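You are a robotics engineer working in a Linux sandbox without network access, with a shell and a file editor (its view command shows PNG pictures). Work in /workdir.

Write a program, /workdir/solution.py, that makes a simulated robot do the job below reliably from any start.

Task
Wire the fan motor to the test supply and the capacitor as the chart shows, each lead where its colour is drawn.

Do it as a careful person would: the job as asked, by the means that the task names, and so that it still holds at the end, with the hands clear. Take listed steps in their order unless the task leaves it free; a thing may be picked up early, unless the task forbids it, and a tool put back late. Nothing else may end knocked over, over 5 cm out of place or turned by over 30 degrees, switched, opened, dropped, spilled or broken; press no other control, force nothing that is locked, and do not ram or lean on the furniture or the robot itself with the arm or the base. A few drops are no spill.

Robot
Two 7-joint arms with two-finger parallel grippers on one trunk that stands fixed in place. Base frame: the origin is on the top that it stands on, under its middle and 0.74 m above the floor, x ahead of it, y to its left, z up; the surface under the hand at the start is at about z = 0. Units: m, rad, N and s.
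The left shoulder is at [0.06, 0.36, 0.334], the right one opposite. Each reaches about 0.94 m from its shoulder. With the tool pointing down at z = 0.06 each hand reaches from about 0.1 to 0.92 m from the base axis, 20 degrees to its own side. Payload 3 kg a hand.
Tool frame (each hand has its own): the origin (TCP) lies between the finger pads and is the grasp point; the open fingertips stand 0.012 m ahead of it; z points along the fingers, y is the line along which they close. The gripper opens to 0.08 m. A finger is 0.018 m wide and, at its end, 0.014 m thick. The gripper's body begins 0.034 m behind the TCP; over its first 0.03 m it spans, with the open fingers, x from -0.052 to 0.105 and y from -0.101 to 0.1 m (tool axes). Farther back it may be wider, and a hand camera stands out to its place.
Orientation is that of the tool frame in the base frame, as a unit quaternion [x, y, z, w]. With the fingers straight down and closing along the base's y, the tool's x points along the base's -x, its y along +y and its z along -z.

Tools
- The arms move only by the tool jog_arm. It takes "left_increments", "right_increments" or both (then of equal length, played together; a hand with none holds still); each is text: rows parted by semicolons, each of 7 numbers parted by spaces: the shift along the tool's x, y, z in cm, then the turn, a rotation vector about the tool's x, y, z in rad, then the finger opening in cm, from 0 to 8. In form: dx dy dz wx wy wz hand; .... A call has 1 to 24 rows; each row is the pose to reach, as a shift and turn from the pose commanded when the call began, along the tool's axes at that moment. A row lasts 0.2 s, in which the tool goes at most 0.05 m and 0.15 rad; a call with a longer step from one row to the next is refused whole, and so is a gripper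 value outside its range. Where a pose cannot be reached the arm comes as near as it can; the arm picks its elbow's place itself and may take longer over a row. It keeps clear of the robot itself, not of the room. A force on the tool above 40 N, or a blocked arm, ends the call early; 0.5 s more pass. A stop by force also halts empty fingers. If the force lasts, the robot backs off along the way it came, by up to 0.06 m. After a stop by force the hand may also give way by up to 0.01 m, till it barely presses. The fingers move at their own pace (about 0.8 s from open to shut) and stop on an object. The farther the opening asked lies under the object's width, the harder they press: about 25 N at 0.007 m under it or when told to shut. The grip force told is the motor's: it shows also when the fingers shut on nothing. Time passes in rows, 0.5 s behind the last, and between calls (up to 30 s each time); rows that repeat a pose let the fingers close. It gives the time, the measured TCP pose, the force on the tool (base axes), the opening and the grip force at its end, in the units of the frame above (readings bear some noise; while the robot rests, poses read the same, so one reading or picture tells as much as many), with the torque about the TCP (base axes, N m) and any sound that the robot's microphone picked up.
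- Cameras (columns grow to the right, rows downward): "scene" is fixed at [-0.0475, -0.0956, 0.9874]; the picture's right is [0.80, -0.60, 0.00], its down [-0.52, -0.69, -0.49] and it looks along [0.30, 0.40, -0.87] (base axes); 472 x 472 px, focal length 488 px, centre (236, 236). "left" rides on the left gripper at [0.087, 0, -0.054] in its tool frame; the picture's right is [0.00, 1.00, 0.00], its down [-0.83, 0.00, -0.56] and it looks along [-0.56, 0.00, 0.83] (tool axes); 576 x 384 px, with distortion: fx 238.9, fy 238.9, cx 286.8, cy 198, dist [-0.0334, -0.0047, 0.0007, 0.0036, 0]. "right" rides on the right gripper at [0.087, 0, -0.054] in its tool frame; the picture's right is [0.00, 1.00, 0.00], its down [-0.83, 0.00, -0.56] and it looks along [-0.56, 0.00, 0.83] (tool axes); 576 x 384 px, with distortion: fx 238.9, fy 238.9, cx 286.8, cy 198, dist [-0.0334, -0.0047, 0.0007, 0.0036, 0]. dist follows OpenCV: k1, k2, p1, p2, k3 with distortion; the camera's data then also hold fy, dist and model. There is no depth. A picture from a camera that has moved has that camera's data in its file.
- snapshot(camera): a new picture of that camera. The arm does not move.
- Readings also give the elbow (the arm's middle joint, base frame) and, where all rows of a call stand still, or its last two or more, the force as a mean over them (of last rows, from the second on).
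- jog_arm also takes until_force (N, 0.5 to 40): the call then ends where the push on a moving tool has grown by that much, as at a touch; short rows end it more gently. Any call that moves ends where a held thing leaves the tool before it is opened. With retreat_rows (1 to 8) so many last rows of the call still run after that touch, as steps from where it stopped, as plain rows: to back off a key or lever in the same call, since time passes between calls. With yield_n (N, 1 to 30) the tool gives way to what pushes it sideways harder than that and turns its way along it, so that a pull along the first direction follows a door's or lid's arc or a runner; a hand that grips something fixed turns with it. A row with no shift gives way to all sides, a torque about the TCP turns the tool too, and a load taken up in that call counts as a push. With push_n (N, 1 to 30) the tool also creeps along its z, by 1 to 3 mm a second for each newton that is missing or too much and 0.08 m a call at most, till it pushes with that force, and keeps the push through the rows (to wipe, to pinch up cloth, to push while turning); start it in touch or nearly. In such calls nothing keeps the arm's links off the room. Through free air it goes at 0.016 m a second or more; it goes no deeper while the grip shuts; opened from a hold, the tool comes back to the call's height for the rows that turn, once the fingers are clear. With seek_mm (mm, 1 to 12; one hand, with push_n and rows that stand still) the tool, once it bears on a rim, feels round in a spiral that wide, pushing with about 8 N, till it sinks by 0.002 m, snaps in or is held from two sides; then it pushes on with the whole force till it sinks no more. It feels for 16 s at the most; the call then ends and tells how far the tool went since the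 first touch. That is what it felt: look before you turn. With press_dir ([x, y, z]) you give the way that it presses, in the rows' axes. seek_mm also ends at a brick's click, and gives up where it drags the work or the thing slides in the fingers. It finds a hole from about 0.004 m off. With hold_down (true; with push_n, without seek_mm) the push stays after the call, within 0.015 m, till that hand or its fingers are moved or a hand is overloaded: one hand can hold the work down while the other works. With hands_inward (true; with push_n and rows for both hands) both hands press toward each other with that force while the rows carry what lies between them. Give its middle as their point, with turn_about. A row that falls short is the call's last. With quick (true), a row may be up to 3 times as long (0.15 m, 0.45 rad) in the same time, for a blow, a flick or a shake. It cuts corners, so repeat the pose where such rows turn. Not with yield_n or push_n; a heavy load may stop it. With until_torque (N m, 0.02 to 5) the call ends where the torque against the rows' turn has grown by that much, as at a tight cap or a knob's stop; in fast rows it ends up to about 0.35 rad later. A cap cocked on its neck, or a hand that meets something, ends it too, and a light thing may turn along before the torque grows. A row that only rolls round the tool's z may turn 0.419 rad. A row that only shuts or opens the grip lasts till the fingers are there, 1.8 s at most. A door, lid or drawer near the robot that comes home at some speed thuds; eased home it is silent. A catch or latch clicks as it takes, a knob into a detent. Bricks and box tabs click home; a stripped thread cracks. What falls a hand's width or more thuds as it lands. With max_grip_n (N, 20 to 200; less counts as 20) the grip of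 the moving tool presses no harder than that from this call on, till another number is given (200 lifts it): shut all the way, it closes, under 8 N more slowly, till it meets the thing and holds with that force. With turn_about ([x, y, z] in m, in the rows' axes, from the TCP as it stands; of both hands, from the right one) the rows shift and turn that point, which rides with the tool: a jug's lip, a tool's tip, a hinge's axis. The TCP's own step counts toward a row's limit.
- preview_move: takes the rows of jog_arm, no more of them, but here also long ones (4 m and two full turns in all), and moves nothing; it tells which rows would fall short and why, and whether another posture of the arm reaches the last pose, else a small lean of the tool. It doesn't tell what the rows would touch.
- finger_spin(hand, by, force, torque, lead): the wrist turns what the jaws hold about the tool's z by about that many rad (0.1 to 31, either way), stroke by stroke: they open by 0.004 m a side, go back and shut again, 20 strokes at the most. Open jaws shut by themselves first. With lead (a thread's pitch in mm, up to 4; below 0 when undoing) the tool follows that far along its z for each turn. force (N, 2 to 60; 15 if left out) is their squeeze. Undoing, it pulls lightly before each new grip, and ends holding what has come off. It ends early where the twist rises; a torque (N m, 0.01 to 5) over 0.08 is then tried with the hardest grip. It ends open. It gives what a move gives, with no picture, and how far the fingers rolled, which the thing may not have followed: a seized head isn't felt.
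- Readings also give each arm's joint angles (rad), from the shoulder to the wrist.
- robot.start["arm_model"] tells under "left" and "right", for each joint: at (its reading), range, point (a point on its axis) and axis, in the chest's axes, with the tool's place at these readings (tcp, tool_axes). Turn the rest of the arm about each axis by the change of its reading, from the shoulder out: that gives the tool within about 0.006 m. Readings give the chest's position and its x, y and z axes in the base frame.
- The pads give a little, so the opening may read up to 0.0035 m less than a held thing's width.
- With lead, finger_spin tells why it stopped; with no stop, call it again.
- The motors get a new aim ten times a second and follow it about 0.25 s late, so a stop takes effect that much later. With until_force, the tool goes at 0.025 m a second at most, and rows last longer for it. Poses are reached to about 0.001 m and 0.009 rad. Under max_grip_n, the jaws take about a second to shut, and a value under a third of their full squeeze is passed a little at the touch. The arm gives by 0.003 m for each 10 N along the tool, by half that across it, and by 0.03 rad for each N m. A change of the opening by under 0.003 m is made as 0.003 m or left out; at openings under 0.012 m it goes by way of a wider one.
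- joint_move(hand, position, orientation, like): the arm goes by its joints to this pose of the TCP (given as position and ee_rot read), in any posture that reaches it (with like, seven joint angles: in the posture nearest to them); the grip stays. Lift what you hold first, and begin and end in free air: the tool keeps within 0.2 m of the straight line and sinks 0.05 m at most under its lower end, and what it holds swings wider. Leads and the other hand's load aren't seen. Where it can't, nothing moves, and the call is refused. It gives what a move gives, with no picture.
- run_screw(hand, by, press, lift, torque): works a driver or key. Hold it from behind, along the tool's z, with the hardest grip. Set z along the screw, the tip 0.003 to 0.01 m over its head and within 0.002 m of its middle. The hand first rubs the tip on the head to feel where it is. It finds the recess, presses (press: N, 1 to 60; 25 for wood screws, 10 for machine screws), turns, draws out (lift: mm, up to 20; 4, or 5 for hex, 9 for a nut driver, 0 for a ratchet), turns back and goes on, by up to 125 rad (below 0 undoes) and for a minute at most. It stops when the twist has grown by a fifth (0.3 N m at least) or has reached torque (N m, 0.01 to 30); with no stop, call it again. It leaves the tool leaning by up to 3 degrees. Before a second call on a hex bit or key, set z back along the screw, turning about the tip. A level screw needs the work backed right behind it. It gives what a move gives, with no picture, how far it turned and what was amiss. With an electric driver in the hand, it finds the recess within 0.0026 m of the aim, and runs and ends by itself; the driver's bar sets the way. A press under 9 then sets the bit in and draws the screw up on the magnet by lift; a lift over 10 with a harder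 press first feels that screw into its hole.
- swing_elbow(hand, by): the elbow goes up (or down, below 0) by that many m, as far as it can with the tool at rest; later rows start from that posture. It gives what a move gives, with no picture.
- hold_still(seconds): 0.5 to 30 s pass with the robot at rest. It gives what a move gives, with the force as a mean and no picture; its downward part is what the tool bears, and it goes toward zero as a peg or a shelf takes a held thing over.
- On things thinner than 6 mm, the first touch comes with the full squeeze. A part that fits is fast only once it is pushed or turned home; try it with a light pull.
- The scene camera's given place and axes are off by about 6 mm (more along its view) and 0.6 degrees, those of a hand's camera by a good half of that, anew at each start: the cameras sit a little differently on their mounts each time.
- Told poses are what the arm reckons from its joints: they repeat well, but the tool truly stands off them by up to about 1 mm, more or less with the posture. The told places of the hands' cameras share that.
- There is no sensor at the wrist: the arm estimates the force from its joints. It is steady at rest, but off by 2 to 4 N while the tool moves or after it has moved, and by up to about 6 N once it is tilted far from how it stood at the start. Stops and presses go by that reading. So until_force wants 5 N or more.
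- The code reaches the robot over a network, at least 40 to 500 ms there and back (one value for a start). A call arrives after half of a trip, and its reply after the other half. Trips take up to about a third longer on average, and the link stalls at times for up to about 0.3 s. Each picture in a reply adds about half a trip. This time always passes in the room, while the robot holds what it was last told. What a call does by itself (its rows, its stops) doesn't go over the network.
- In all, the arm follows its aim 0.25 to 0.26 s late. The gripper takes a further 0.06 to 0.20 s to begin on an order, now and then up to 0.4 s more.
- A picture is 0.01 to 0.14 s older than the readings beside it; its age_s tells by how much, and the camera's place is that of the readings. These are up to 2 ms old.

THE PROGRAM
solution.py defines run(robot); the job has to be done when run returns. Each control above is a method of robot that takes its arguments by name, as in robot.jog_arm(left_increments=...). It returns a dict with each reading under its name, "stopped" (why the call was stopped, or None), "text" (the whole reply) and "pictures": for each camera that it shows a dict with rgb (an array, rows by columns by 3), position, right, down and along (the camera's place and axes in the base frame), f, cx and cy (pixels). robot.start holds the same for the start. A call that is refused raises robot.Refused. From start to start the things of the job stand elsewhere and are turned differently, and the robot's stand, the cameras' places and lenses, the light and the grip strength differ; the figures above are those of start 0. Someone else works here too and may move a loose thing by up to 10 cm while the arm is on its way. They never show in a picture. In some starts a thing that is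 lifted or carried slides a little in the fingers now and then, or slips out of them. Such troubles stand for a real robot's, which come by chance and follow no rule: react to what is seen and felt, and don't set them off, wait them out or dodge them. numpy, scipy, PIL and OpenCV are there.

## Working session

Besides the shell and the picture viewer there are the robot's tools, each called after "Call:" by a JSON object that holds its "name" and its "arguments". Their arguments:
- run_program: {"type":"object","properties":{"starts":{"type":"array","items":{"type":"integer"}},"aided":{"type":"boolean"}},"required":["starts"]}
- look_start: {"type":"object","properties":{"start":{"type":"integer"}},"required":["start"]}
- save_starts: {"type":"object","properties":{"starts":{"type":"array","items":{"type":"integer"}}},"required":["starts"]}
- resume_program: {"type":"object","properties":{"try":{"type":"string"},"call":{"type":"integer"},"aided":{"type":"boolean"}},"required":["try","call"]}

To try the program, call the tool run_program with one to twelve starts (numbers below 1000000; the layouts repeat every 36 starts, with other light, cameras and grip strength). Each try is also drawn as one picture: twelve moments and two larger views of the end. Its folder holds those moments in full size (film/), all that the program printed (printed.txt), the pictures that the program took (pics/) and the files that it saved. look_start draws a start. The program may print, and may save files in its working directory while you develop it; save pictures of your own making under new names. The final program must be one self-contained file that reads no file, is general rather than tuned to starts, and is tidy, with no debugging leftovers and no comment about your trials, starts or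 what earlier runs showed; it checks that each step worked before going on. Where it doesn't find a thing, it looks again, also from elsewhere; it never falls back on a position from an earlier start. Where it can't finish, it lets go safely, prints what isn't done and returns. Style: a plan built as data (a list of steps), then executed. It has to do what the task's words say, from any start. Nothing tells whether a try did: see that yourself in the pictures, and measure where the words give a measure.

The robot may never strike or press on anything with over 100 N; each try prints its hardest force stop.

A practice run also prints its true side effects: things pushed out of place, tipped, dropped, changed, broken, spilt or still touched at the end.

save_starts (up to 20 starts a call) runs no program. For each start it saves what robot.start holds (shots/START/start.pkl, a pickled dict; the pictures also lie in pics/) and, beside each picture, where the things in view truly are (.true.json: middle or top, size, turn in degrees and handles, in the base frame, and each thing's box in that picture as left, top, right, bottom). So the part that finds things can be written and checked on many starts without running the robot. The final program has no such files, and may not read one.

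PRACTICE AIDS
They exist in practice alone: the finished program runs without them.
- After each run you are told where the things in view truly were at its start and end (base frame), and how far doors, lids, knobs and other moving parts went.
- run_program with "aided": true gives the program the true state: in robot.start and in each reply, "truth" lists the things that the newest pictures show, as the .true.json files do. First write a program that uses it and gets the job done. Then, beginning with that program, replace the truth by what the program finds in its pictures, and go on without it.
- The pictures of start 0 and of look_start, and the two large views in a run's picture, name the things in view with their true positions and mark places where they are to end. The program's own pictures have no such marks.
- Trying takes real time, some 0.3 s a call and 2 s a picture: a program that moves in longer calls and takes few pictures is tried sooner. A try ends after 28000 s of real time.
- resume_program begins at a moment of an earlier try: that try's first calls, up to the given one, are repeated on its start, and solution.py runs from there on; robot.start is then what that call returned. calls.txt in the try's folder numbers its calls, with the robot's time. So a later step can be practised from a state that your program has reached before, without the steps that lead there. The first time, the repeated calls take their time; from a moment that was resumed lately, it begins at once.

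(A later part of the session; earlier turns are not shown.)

```bash
cd /workdir && ls && ls src my bak && wc -l src/*.py && diff -r bak/src_061 src
```

```text
bak
my
pics
runs
shots
solution.py
src
start0
bak:
final_039.py
sol_043.py
sol_044.py
src_020
src_036
src_037
src_039
src_042
src_043
src_044
src_049
src_050
src_054
src_054b
src_054c
src_055
src_056
src_057
src_060
src_061

my:
a.txt
b.txt
build.py
chk.py
debug.py
det.py
det2.py
det_a.pkl
det_b.pkl
det_c.pkl
det_d.pkl
dev.py
e_drift.py
e_guard.py
e_guard2.py
e_guard3.py
e_head.py
e_look.py
e_tilt.py
e_var.py
e_watch.py
ends.py
exp.py
exp2.py
exp3.py
fake.py
feas.py
feas2.py
final.py
guard.pkl
guard3.pkl
guard4.pkl
kin.py
lg.sh
lg2.sh
m.py
meas.py
mm.py
mont.py
off.py
oracle.pkl
p265.pkl
p280.pkl
p295.pkl
p3.pkl
p4.pkl
pa.pkl
pb.pkl
pp.py
pushes.py
q0.py
q1.pkl
q1.py
q2.py
q3.py
q4.py
q5.py
q6.py
q7.py
q8.pkl
q8.py
r1.py
r10.py
r11.pkl
r11.py
r12.py
r13.py
r14.py
r15.py
r16.py
r17.py
r18.py
r19.py
r2.py
r20.py
r21.py
r3.py
r4.py
r5.py
r6.py
r7.py
r8.py
r9.py
rod.py
scene0.png
scene1.png
scene2.png
scene3.png
sn.py
sol_dev.py
sub.py
survey.py
t.py
t1.py
t10.py
t11.py
t12.py
t13.py
t14.py
t15.py
t16.py
t17.py
t18.py
t19.py
t2.py
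t20.py
t21.py
t22.py
t23.py
t3.py
t30.py
t31.py
t32.py
t33.py
t34.py
t35.py
t36.py
t37.py
t38.py
t4.py
t40.py
t41.py
t42.py
t43.py
t44.py
t45.py
t46.py
t47.py
t48.py
t49.py
t5.py
t50.py
t51.py
t52.py
t53.py
t54.py
t55.py
t56.py
t57.py
t58.py
t59.py
t6.py
t60.py
t61.py
t62.py
t63.py
t64.py
t65.py
t7.py
t70.py
t71.py
t72.py
t73.py
t74.py
t75.py
t76.py
t8.py
t80.py
t81.py
t82.py
t83.py
t84.py
t85.py
t86.py
t87.py
t88.py
t89.py
t9.py
t90.py
top.py
top2.py
tr.py
tri.py
tuck.npy
tuck.pkl
tuck2.pkl
tuck265.pkl
tuck280.pkl
tuck295.pkl
tuck3.pkl
tuck4.pkl
wall_patch.py
why.py
z.png
z1.png
zoom.py
zz.py

src:
bench.py
core.py
leads.py
motion.py
panels.py
plan.py
task.py
vision.py
  261 src/bench.py
  237 src/core.py
  156 src/leads.py
  341 src/motion.py
  118 src/panels.py
  318 src/plan.py
  357 src/task.py
  107 src/vision.py
 1895 total
diff -r bak/src_061/bench.py src/bench.py
98,99c98,99
<     def set_clutter(self, target=None):
<         """Counts all plugs but the target as obstacles."""
---
>     def set_clutter(self, *targets):
>         """Counts all plugs but the targets as obstacles."""
104c104
<                for plug in self.loose if plug is not target])
---
>                for plug in self.loose if all(plug is not target for target in targets)])
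diff -r bak/src_061/plan.py src/plan.py
32c32
< # What a plug passes on its way to a socket: x and y from that socket's panel, height, yaw and nod in degrees.
---
> # What a plug passes on its way to a socket: x and y from that socket's panel, height, then yaw, nod and roll in degrees.
40,42c40,43
< ROUND_FOOT = FROM_RIGHT[:2] + ((-0.03, -0.42, 0.17, 70), (0, -0.44, 0.03, 30), (0, -0.4, 0.03, 15, 10),
<                                (0.01, -0.33, 0.09, 0, 20), (0.05, -0.22, 0.11, -5, 12), (0.05, -0.14, 0.11, -5, 10),
<                                (0.01, -0.07, 0.1, 10, 12))
---
> ROUND_FOOT = (FROM_RIGHT[0], (-0.065, -0.64, HANGING, 85), (-0.06, -0.58, 0.33, 85), (-0.035, -0.49, 0.18, 70),
>               (0, -0.44, 0.03, 30), (0, -0.4, 0.03, 15, 8), (0.01, -0.35, 0.09, 0, 12, -5), (0, -0.27, 0.11, -5, 22, -11),
>               (0.05, -0.2, 0.11, 0, 12, -9), (0.045, -0.12, 0.1, 0, 9, -9), (0, -0.11, 0.1, 0, 9, -18),
>               (-0.03, -0.075, 0.085, 13, 10, -17))
99,100c100,105
<     def station(self, panel, x, y, z, yaw, nod=0):
<         return np.r_[self.bench.panels[panel] + (x, y), z], turn(2, np.radians(yaw)) @ turn(1, np.radians(nod))
---
>     def station(self, panel, x, y, z, yaw, nod=0, roll=0):
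>         axes = Rotation.from_euler("ZYX", (yaw, nod, roll), degrees=True).as_matrix()
>         return np.r_[self.bench.panels[panel] + (x, y), z], axes
> 
>     def cramped(self):
>         return self.bench.panels[MOTOR, 0] - self.body.arms["left"].shoulder[0] < 0.175
105,106c110
<         cramped = self.bench.panels[MOTOR, 0] - self.body.arms["left"].shoulder[0] < 0.175
<         from_right, to_capacitor = (ROUND_FOOT, BESIDE_FOOT) if cramped else (FROM_RIGHT, FEEDING)
---
>         from_right, to_capacitor = (ROUND_FOOT, BESIDE_FOOT) if self.cramped() else (FROM_RIGHT, FEEDING)
114,115c118,120
<         self.bench.set_clutter()
<         return self.ways_in(socket, ENTRIES) or self.ways_in(socket, TIGHT_ENTRIES)
---
>         self.bench.set_clutter(*self.bench.plugs(self.bench.chart[socket]))
>         entries = [entry for entry in ENTRIES if entry[0].flip or not self.cramped()]
>         return self.ways_in(socket, entries) or self.ways_in(socket, TIGHT_ENTRIES)
160c165,166
<             costs += 1.1 * bool(skew) + 2 * abs(skew) + self.snag(plug, pose, opening)
---
>             costs += 1.1 * bool(skew) + 2 * abs(skew) + BARRED * (abs(skew) > 0.3 and hold.back < 0.01)
>             costs += self.snag(plug, pose, opening)
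282c288
<         costs += 0.5 * len(self.failures) * body.random.random(len(spots)) + BARRED * ((shift < 0.03) | (spin > 3))
---
>         costs += 0.5 * len(self.failures) * body.random.random(len(spots)) + BARRED * ((shift < 0.02) | (spin > 3))
diff -r bak/src_061/task.py src/task.py
8a9
> GIVE = 0.00025  # how far the arm gives for each newton
176c177
<         body.glide(hand, shifted(body.pose(hand), -0.001 * EX))
---
>         body.jog(hand, [shifted(body.pose(hand), GIVE * min(body.state[hand + "_ft_force"][0], -4) * EX)])
178c179,180
<         body.glide(hand, shifted(body.pose(hand), (home[0] - body.pose(hand)[0] - RESTING) * EX), step=0.005)
---
>         behind = shifted(body.pose(hand), (home[0] - body.pose(hand)[0] - RESTING) * EX)
>         body.glide(hand, behind, step=0.005, until_force=30)
183,184c185,187
<     def shift_grip(self, hand, ahead, home, up):
<         """Moves a grip that is too far ahead for the last push back along the plug, once the hole bears the pin."""
---
>     def enter_by_stages(self, ahead, hand, before, home, up):
>         """Sets the pin in the hole with a grip that is too far ahead for the last push, then moves the grip back.
>         The hand may meet the panel on the way, so it creeps, and feels for the hole only if that fails."""
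186c189
<             return PIN - ahead + (self.body.pose(hand)[0] - home[0])[0]
---
>             return PIN + (body.pose(hand)[0] - seated[0])[0]
188,189c191,198
<         if ahead < 0.001:
<             return True
---
>         body, seated = self.body, shifted(home, ahead * EX)
>         if body.glide(hand, before, step=0.005, until_force=14):
>             self.check_grip()
>             DEBUG(self, "before")
>             body.glide(hand, shifted(seated, -RESTING * EX), step=0.001, until_force=12)
>             DEBUG(self, "pressC")
>         if norm(seated[0] - body.pose(hand)[0]) > 0.009 and not self.find_hole(hand, before, seated, up):
>             return False
191c200
<             self.lever(hand, shifted(home, (ahead - 0.002) * EX), up)
---
>             self.lever(hand, shifted(seated, -0.002 * EX), up)
194c203
<         self.regrip(hand, shifted(self.body.pose(hand), (RESTING - ahead) * EX))
---
>         self.regrip(hand, shifted(body.pose(hand), (RESTING - ahead) * EX))
204c213,214
<         if self.find_hole(hand, before, shifted(home, ahead * EX), up) and self.shift_grip(hand, ahead, home, up):
---
>         enter = partial(self.enter_by_stages, ahead) if ahead > 0.001 else self.find_hole
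>         if enter(hand, before, home, up):
```

```bash
cd /workdir; cat my/build.py
```

```text
import re,ast,sys
HEAD='''"""Wires the fan motor to the test supply and the capacitor as the chart shows.

The hand cameras find the sockets, read the chart and find the loose plugs. A plan of steps then seats the plugs one by
one. Each is taken, carried on a route that lays its lead clear of the robot, and pushed in until it snaps.
"""
'''
raw=''.join(open(f'/workdir/src/{f}.py').read() for f in ('core','motion','vision','leads','panels','bench','plan','task'))
s=''.join(l for l in raw.splitlines(True) if 'DBG' not in l and 'DEBUG(' not in l)
s=HEAD+s; ast.parse(s); open('/workdir/my/final.py','w').write(s); print(len(s.splitlines()),'lines; longest',max(map(len,s.splitlines())))
if sys.argv[1:]==['dev']: open('/workdir/solution.py','w').write(HEAD+raw+open('/workdir/my/debug.py').read())
if sys.argv[1:]==['final']: open('/workdir/solution.py','w').write(s)
```

```bash
cd /workdir && cat src/plan.py
```

```text
# ---------------------------------------------------------------- planning

# A way to hold a lead: with the camera over the cable (flip 0) or over the pin (flip 1), the fingers leaning toward the
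# pin by pitch, so far back from the plug's front, their tips reaching so far below its axis. A hold on the cable has a
# site: its spot (x, y, yaw) in the plug's frame.
Hold = namedtuple("Hold", "flip pitch back dip site", defaults=[None])
# A way to take or set a plug: the tool's poses on the way in, the fingers' opening, postures for the first pose, their
# costs, and the frames that the plug is to pass before.
Way = namedtuple("Way", "hand hold plug poses opening postures costs via", defaults=[()])
# A way to take a plug, a way to set it, and the postures from above the plug to before its goal.
Route = namedtuple("Route", "take put path cost")

PLUG_HOLDS = [Hold(flip, np.radians(pitch), back, 0.004)
              for flip, pitches in ((0, (0, 5, 10, 18, 25, 31)), (1, (0, 6, 11, 20, 35)))
              for pitch in pitches for back in (0.012, 0.016, 0.02, 0.022, 0.024)]
TIGHT_HOLDS = [Hold(1, np.radians(pitch), back, dip)
               for pitch in range(4, 15, 2) for back in (0.012, 0.015, 0.018, 0.021) for dip in (0, 0.004)]
MOVE_HOLDS = [Hold(flip, np.radians(pitch), back, 0.004)
              for flip, pitches in ((0, (-40, -20, 0, 20)), (1, (-15, 0, 20, 40)))
              for pitch in pitches for back in (0.012, 0.022)]
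CABLE_HOLDS = [Hold(flip, np.radians(pitch), 0.0, 0.0058) for flip in (0, 1) for pitch in (0, 15, -15)]
ROLLS = np.radians([0] + [side * roll for roll in (10, 15, 20, 25, 30, 40, 46) for side in (-1, 1)])
# Ways into a socket: the hold, the plug's roll, the gap at which the pin starts, and how much farther forward the plug
# is held till its pin is in the hole. That makes room for the hand where a socket stands close to the left arm's foot.
ENTRIES = list(product(PLUG_HOLDS, ROLLS, (0.004, 0.0075, 0.011), [0]))
TIGHT_ENTRIES = list(product(TIGHT_HOLDS, np.radians(range(-48, 49, 4)), [0.004], [0.01]))
SKEWS = (0.0, -0.25, 0.25, -0.55, 0.55)
WIDE, OPEN, AJAR = 0.034, 0.026, 0.018
HOVER, LOW, HANGING = 0.06, 0.035, 0.43
# What a plug passes on its way to a socket: x and y from that socket's panel, height, then yaw, nod and roll in degrees.
# A lead's first plug is lifted till the lead hangs free, and comes down to the motor with the lead laid out behind it.
FROM_RIGHT = ((-0.045, -0.52, HANGING, 90), (-0.045, -0.45, 0.33, 90), (-0.04, -0.35, 0.19, 75),
              (-0.025, -0.27, 0.1, 15), (-0.025, -0.19, 0.08, 0))
FROM_LEFT = ((-0.04, 0.37, HANGING, -60), (-0.025, 0.16, 0.11, 0))
# The second plug first feeds the slack in between the capacitor and the motor, where it is off the left arm's foot.
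FEEDING = ((-0.12, -0.055, 0.035, 260), (-0.09, 0, 0.06, 270), (-0.05, 0.03, 0.07, 315))
# Where the foot is close, the first plug dips for the wrist to turn over and passes it pin down; no slack is fed.
ROUND_FOOT = (FROM_RIGHT[0], (-0.065, -0.64, HANGING, 85), (-0.06, -0.58, 0.33, 85), (-0.035, -0.49, 0.18, 70),
              (0, -0.44, 0.03, 30), (0, -0.4, 0.03, 15, 8), (0.01, -0.35, 0.09, 0, 12, -5), (0, -0.27, 0.11, -5, 22, -11),
              (0.05, -0.2, 0.11, 0, 12, -9), (0.045, -0.12, 0.1, 0, 9, -9), (0, -0.11, 0.1, 0, 9, -18),
              (-0.03, -0.075, 0.085, 13, 10, -17))
BESIDE_FOOT = ((-0.06, -0.07, 0.06, 315),)
TO_SUPPLY = ((-0.03, 0.09, 0.08, 0),)
# Beside which panel a lead is put aside: where it is lifted to, and where its plug is laid.
ASIDE = {CAPACITOR: ((0.09, -0.25, HANGING, 60), (0.22, -0.11, HALF, 60)),
         SUPPLY: ((0.09, 0.22, HANGING, -60), (0.23, 0.14, HALF, -60))}
LANES = grid(np.arange(-0.08, 0.6, 0.02), np.arange(-0.14, 1.0, 0.02), [0.0])
STAGES = grid(np.arange(0.02, 0.45, 0.025), np.arange(-0.04, 0.92, 0.025), np.arange(-4, 5) * PI / 6)
STAGE_OUTLINE = np.array([(PIN, 0), (-BODY / 2, 0), (-BODY - BOOT, 0), (-0.08, 0)])


def grasp(frame, hold):
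    """The tool's pose that holds a plug."""
    origin, axes = frame
    if hold.site:
        origin, axes = origin + axes @ [*hold.site[:2], 0], axes @ turn(2, hold.site[2])
    rise = 0.012 * np.cos(hold.pitch) + 0.009 * abs(np.sin(hold.pitch)) - hold.dip
    return (origin + axes @ [-hold.back - rise * np.tan(hold.pitch), 0, rise],
            axes @ turn(1, -hold.pitch) @ DOWN @ turn(2, PI * hold.flip))


def held_frame(pose, hold):
    """The frame of a plug that the tool holds."""
    position, axes = grasp((np.zeros(3), np.eye(3)), hold)
    return pose[0] - pose[1] @ axes.T @ position, pose[1] @ axes.T


def tightness(own, room):
    """A cost for small gaps between the tool and the robot or the room."""
    return 2 * np.exp(-own.clip(0) / 0.008) + 2 * np.exp(-room.clip(0) / 0.004) + BARRED * ((own < 0) | (room < 0.0005))


class Planner:
    """Finds routes for the plugs. It shuns the tool's poses at which something has gone wrong."""

    def __init__(self, body, bench):
        self.body, self.bench = body, bench
        self.failures = []
        self.lanes = None

    def doubt(self, pose):
        return sum(8 * np.exp(-(norm(pose[0] - position) / 0.025) ** 2 - (angle_between(pose[1], axes) / 0.3) ** 2)
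                   for position, axes in self.failures)

    def way(self, hand, hold, plug, poses, opening, cost):
        body = self.body
        with body.alone(hand):
            q = body.postures(hand, poses[0])
            if not len(q):
                return []
            passed = [between(a, b, share) for a, b in zip(poses, poses[1:]) for share in (0, 0.5, 1)]
            paths, lost = body.track(hand, q, passed)
            costs = body.strain(hand, paths.reshape(-1, 7)).reshape(len(q), -1).max(1) + BARRED * lost
        costs += cost + (hand == "right") + self.doubt(poses[-1])
        fit = costs < BARRED
        return [Way(hand, hold, plug, poses, opening, q[fit], costs[fit])] if fit.any() else []

    def station(self, panel, x, y, z, yaw, nod=0, roll=0):
        axes = Rotation.from_euler("ZYX", (yaw, nod, roll), degrees=True).as_matrix()
        return np.r_[self.bench.panels[panel] + (x, y), z], axes

    def cramped(self):
        return self.bench.panels[MOTOR, 0] - self.body.arms["left"].shoulder[0] < 0.175

    def approach(self, socket):
        """The frames that a plug is to pass on its way to a socket."""
        panel, partner = PANEL_OF[socket], self.bench.partner(socket)
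        from_right, to_capacitor = (ROUND_FOOT, BESIDE_FOOT) if self.cramped() else (FROM_RIGHT, FEEDING)
        to_motor = FROM_LEFT if PANEL_OF[partner] == SUPPLY else from_right
        stations = {SUPPLY: TO_SUPPLY, CAPACITOR: to_capacitor, MOTOR: to_motor}[panel]
        if panel == MOTOR and partner in self.bench.seated:
            stations = stations[-1:]
        return [self.station(panel, *station) for station in stations]

    def ways_to_socket(self, socket):
        self.bench.set_clutter(*self.bench.plugs(self.bench.chart[socket]))
        entries = [entry for entry in ENTRIES if entry[0].flip or not self.cramped()]
        return self.ways_in(socket, entries) or self.ways_in(socket, TIGHT_ENTRIES)

    def ways_in(self, socket, options):
        """The best ways to push a plug into a socket, a few for each kind of hold."""
        mouth, paths, passed = self.bench.mouth(socket), [], []
        for hold, roll, gap, ahead in options:
            home = grasp((mouth, turn(0, roll)), hold)
            before = shifted(home, (ahead - PIN - gap) * EX)
            paths.append([shifted(before, 0.035 * EZ), before, home])
            passed += paths[-1][:2] + [shifted(home, 0.002 * EX)]
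        own, room = np.hstack([self.body.tool_clearance(passed[i:i + 999], AJAR) for i in range(0, len(passed), 999)])
        costs = (tightness(own, room) + 2 * ramp(own, 0.005, 0.002) + BARRED * (own < 0.0015)).reshape(-1, 3).max(1)
        costs += [roll ** 2 + 4 * (abs(roll) > 0.75) + 110 * (0.011 - gap) + 30 * abs(hold.back - 0.016)
                  + 150 * (0.004 - hold.dip) for hold, roll, gap, _ in options]
        ways, tried = [], set()
        for i in np.argsort(costs)[:(costs < BARRED).sum()]:
            hold, roll, _, ahead = options[i]
            for hand in HANDS:
                alike = sum((way.hand, way.hold[:2]) == (hand, hold[:2]) for way in ways)
                if (hand, hold[:2], roll) not in tried and alike < 2:
                    tried.add((hand, hold[:2], roll))
                    ways += self.way(hand, hold._replace(back=hold.back - ahead), None, paths[i], AJAR, costs[i])
        return [way._replace(via=self.approach(socket)) for way in ways]

    def snag(self, plug, pose, opening):
        """A cost for cables that lie where the fingers come down."""
        across = pose[1][:2, 1]
        cost = 0
        for lead in self.bench.loose:
            along, aside = np.abs((lead.cable[:, :2] - pose[0][:2]) @ [[-across[1], across[0]], across]).T
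            foreign = aside >= 0.008 * (lead.colour == plug.colour)
            cost += 3 * ((along < 0.015) & (aside < opening / 2 + 0.016) & foreign).any()
        return cost

    def ways_to_plug(self, plug, grips, skews=(0.0,)):
        """The ways to take a plug off the bench, or to lay it there, with the given pairs of hand and hold.
        Fingers that come down askew turn the plug as they shut."""
        ways = []
        for (hand, hold), skew in product(grips, skews):
            pose = grasp(lying(plug.spot), hold._replace(back=0, site=(-hold.back, 0, skew)) if skew else hold)
            opening = WIDE if skew else OPEN
            starts = (shifted(pose, HOVER * EZ), withdrawn(pose, HOVER))
            descents = [between(start, pose, i / 4) for start in starts for i in range(5)]
            own, room = self.body.tool_clearance(descents, opening)
            costs = tightness(own - 0.005, room - 0.003).reshape(2, -1).max(1) + (0, 0.3)
            costs += 1.1 * bool(skew) + 2 * abs(skew) + BARRED * (abs(skew) > 0.3 and hold.back < 0.01)
            costs += self.snag(plug, pose, opening)
            if costs.min() < BARRED:
                ways += self.way(hand, hold, plug, [starts[costs.argmin()], pose], opening, costs.min())
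        return ways

    def ways_to_move(self, plug):
        """The ways to take a plug that is only to be laid elsewhere: by its body, or by the cable near it."""
        self.bench.set_clutter(plug)
        ways = self.ways_to_plug(plug, [(hand, hold) for hand in HANDS for hold in MOVE_HOLDS], SKEWS)
        self.bench.set_clutter()
        sites = 0
        for count, spot in list(enumerate(plug.cable))[1:-1:2]:
            site = (*(spot - plug.spot)[:2] @ turn(2, plug.spot[2])[:2, :2], spot[2] - plug.spot[2])
            grips = [(hand, hold._replace(site=site)) for hand in HANDS for hold in CABLE_HOLDS]
            found = self.ways_to_plug(plug, grips)
            ways += [way._replace(costs=way.costs + 2.5 + 0.4 * count + 2 * abs(way.hold.pitch)) for way in found]
            sites += bool(found)
            if sites == 3:
                break
        return sorted(ways, key=lambda way: way.costs.min())

    def leeway(self, plug, hold):
        """The gaps that a carried plug must keep: to the room, to the air over the motor, and the slack in its lead."""
        origin, axes = held_frame((np.zeros(3), np.eye(3)), hold)
        ends = np.array([origin + axes[:, 0] * x for x in (PIN, 0, -BODY - BOOT)])
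        anchor = self.bench.anchor(plug.colour)
        wall = Box((0, -0.085, 0), (0.1, 0.085, 0.2), np.r_[self.bench.panels[MOTOR], 0])

        def spare(positions, frames):
            points = positions[:, None] + ends @ np.swapaxes(frames, 1, 2)
            slack = TETHER + 0.05 - norm(points[:, 2] - (points[:, 2] if anchor is None else anchor))
            return np.c_[np.minimum(self.body.room(points), wall.distance(points)), slack]
        return spare

    def lane(self, begin, end):
        """Points on the bench between two places that lead round the panels' front, so that a cable stays free."""
        if self.lanes is None:
            supply, motor, capacitor = np.c_[self.bench.panels, np.zeros(3)]
            blocks = [Box((0, -0.055, -1), (1, 0.055, 1), panel) for panel in (supply, capacitor)]
            blocks += [Box((0, -0.085, -1), (1, 0.1, 1), motor), Box((-1, -0.06, -1), (0.09, 0.06, 1)),
                       Box((-1, -0.09, -1), (0.09, 0.09, 1), self.body.arms["left"].shoulder)]
            toll = 1 + 8 * np.exp(-np.min([block.distance(LANES) for block in blocks], 0) / 0.02)
            lengths = gaps(LANES, LANES)
            self.lanes = lengths * (lengths < 0.046) * (toll + toll[:, None])
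        first, last = gaps(np.array([begin, end]), LANES).argmin(1)
        previous, nodes = dijkstra(self.lanes, indices=last, return_predecessors=True)[1], [first]
        while nodes[-1] != last:
            nodes.append(previous[nodes[-1]])
        points = np.vstack([begin, LANES[nodes[1:-1]], end]) * [1, 1, 0]
        points[1:-1] = (points[:-2] + 2 * points[1:-1] + points[2:]) / 4
        return points

    def carrying(self, begin, via, end, hold):
        """The tool's poses as it carries a plug from one pose to another: along a lane, then through the frames."""
        first, second, *rest = [held_frame(begin, hold), *via, held_frame(end, hold)]
        points = self.lane(first[0], second[0])
        lengths = np.r_[0, np.cumsum(norm(np.diff(points, axis=0)) + 1e-6)]
        frames = [first]
        for point, share in zip(points[1:-1], lengths[1:] / lengths[-1]):
            origin, axes = between(first, second, share)
            frames.append((point + max(origin[2], LOW) * EZ, axes))
        frames += [second] + rest
        legs = [norm(b[0] - a[0]) / 0.03 + angle_between(a[1], b[1]) / 0.2 for a, b in zip(frames, frames[1:])]
        effort, numbers = np.cumsum([0] + legs), np.linspace(0, len(frames) - 1.000001, len(frames))
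        marks = np.interp(np.linspace(0, effort[-1], int(effort[-1]) + 3), effort, numbers)
        return [grasp(between(*frames[int(mark):int(mark) + 2], mark % 1), hold) for mark in marks]

    def join(self, take, put):
        """The route by a way to take a plug and a way to set it."""
        body, hand = self.body, take.hand
        self.bench.set_clutter(take.plug)
        begin, end = between(*take.poses, 0.55), between(*put.poses[:2], 0.55 if put.plug else 0.2)
        carried = self.carrying(begin, put.via, end, take.hold)
        poses = take.poses + carried + put.poses[1:] + put.poses[:1]
        free = np.pad(np.ones(len(carried) - 2, bool), (3, len(put.poses) + 1))
        with body.alone(hand):
            path, cost = body.ease(hand, poses, free, self.leeway(take.plug, take.hold))
        path = np.vstack([path[0], path[2:2 + len(carried)]])
        print("DBG   route", take.plug.colour, take.plug.spot.round(3), hand, take.hold.flip, round(np.degrees(take.hold.pitch)), take.hold.back, take.hold.site and np.round(take.hold.site, 2), "cost", round(take.costs.min(), 1), round(put.costs.min(), 1), round(cost, 1), len(path))
        return Route(take, put, path, cost + take.costs.min() + put.costs.min() + 0.1 * body.effort(hand, path[0]))

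    def route(self, takes, puts, count=10):
        """The best route by some ways to take a plug and some to set it, or None."""
        pairs = [(take, put) for take in takes for put in puts if take[:2] == put[:2]]
        costs = np.array([(take.costs[:, None] + put.costs + 0.7 * norm(take.postures[:, None] - put.postures)).min()
                          for take, put in pairs])
        best = None
        for _ in range(min(count, len(pairs))):
            take, put = pairs[costs.argmin()]
            if best and costs.min() > best.cost - 1:
                break
            costs[costs.argmin()] = np.inf
            route = self.join(take, put)
            alike = [way.hand == take.hand and angle_between(way.poses[1][1], take.poses[1][1]) < 0.3
                     for way, _ in pairs]
            costs += np.multiply(alike, 0.7 if route.cost < BARRED else 2)
            if route.cost < (best.cost if best else BARRED):
                best = route
        return best

    def route_to_socket(self, plug, puts):
        self.bench.set_clutter(plug)
        return self.route(self.ways_to_plug(plug, {put[:2] for put in puts}, SKEWS), puts)

    def stages(self, plug, puts):
        """Open spots to which a plug can be moved and from which it can be taken to its socket, the nearest first."""
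        body, bench = self.body, self.bench
        bench.set_clutter(plug)
        facing = np.arctan2(*puts[0].via[0][1][1::-1, 0])
        spots, anchor = STAGES + [0, 0, facing], bench.anchor(plug.colour)
        if anchor is not None:
            reach = place(spots, STAGE_OUTLINE)[:, 2] - anchor
            spots -= unit(reach * [1, 1, 0]) * (norm(reach) + 0.001 - TETHER).clip(0, 0.025)[:, None]
        outline = place(spots, STAGE_OUTLINE)
        strewn = np.vstack([np.zeros((1, 3))] + [np.vstack([lead.cable, middle_of(lead.spot)]) for lead in bench.loose
                                                 if lead.colour != plug.colour])
        free = np.min([body.room(outline, -1.0).min(1), gaps(outline[..., :2], strewn[:, :2])[:, :3].min((1, 2)),
                       norm(outline - body.arms["left"].shoulder * [1, 1, 0]).min(1) - 0.12,
                       outline[..., 0].min(1) + 0.03], 0)
        shift, spin = norm(spots[:, :2] - plug.spot[:2]), np.abs(STAGES[:, 2] - wrap(plug.spot[2] - facing))
        costs = 12 * shift + (0.8 if anchor is None else 2) * spin + 0.3 * np.abs(STAGES[:, 2])
        costs += 5 * np.exp(-free.clip(0) / 0.025)
        costs += 0.5 * len(self.failures) * body.random.random(len(spots)) + BARRED * ((shift < 0.02) | (spin > 3))
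        if anchor is not None:
            costs += BARRED * (np.abs(norm(outline[:, 2] - anchor) - 0.2) > TETHER - 0.2)
        tried, holds = [], {put.hold for put in puts}
        for spot in spots[np.argsort(costs)[:min((costs < BARRED).sum(), 1500)]]:
            if any(norm(spot[:2] - old[:2]) < 0.06 and abs(wrap(spot[2] - old[2])) < 0.6 for old in tried):
                continue
            bench.set_clutter(plug)
            own, room = body.tool_clearance([grasp(lying(spot), hold) for hold in holds], 2 * OPEN)
            if np.minimum(own - 0.02, room - 0.01).max() > 0:
                tried.append(spot)
                yield plug._replace(spot=spot, cable=plug.cable[:0])

    def route_to_stage(self, plug, puts):
        """A route that lays a plug where it can be taken for one of the ways to its socket."""
        takes = self.ways_to_move(plug)[:14]
        for stage in islice(self.stages(plug, puts), 12 if takes else 0):
            lays = self.ways_to_plug(stage, {take[:2] for take in takes})
            if lays and self.route(self.ways_to_plug(stage, {put[:2] for put in puts}), puts, 2):
                route = self.route(takes, lays, 3)
                if route:
                    return route
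        return None

    def route_aside(self, plug, panel):
        """A route that takes a whole lead out of the way."""
        takes = self.ways_to_move(plug)[:20]
        lifted, (x, y, _, yaw) = ASIDE[panel]
        spot = np.r_[self.bench.panels[panel] + (x, y), np.radians(yaw)]
        lays = self.ways_to_plug(plug._replace(spot=spot, cable=plug.cable[:0]), {take[:2] for take in takes})
        return self.route(takes, [lay._replace(via=[self.station(panel, *lifted)]) for lay in lays])
```

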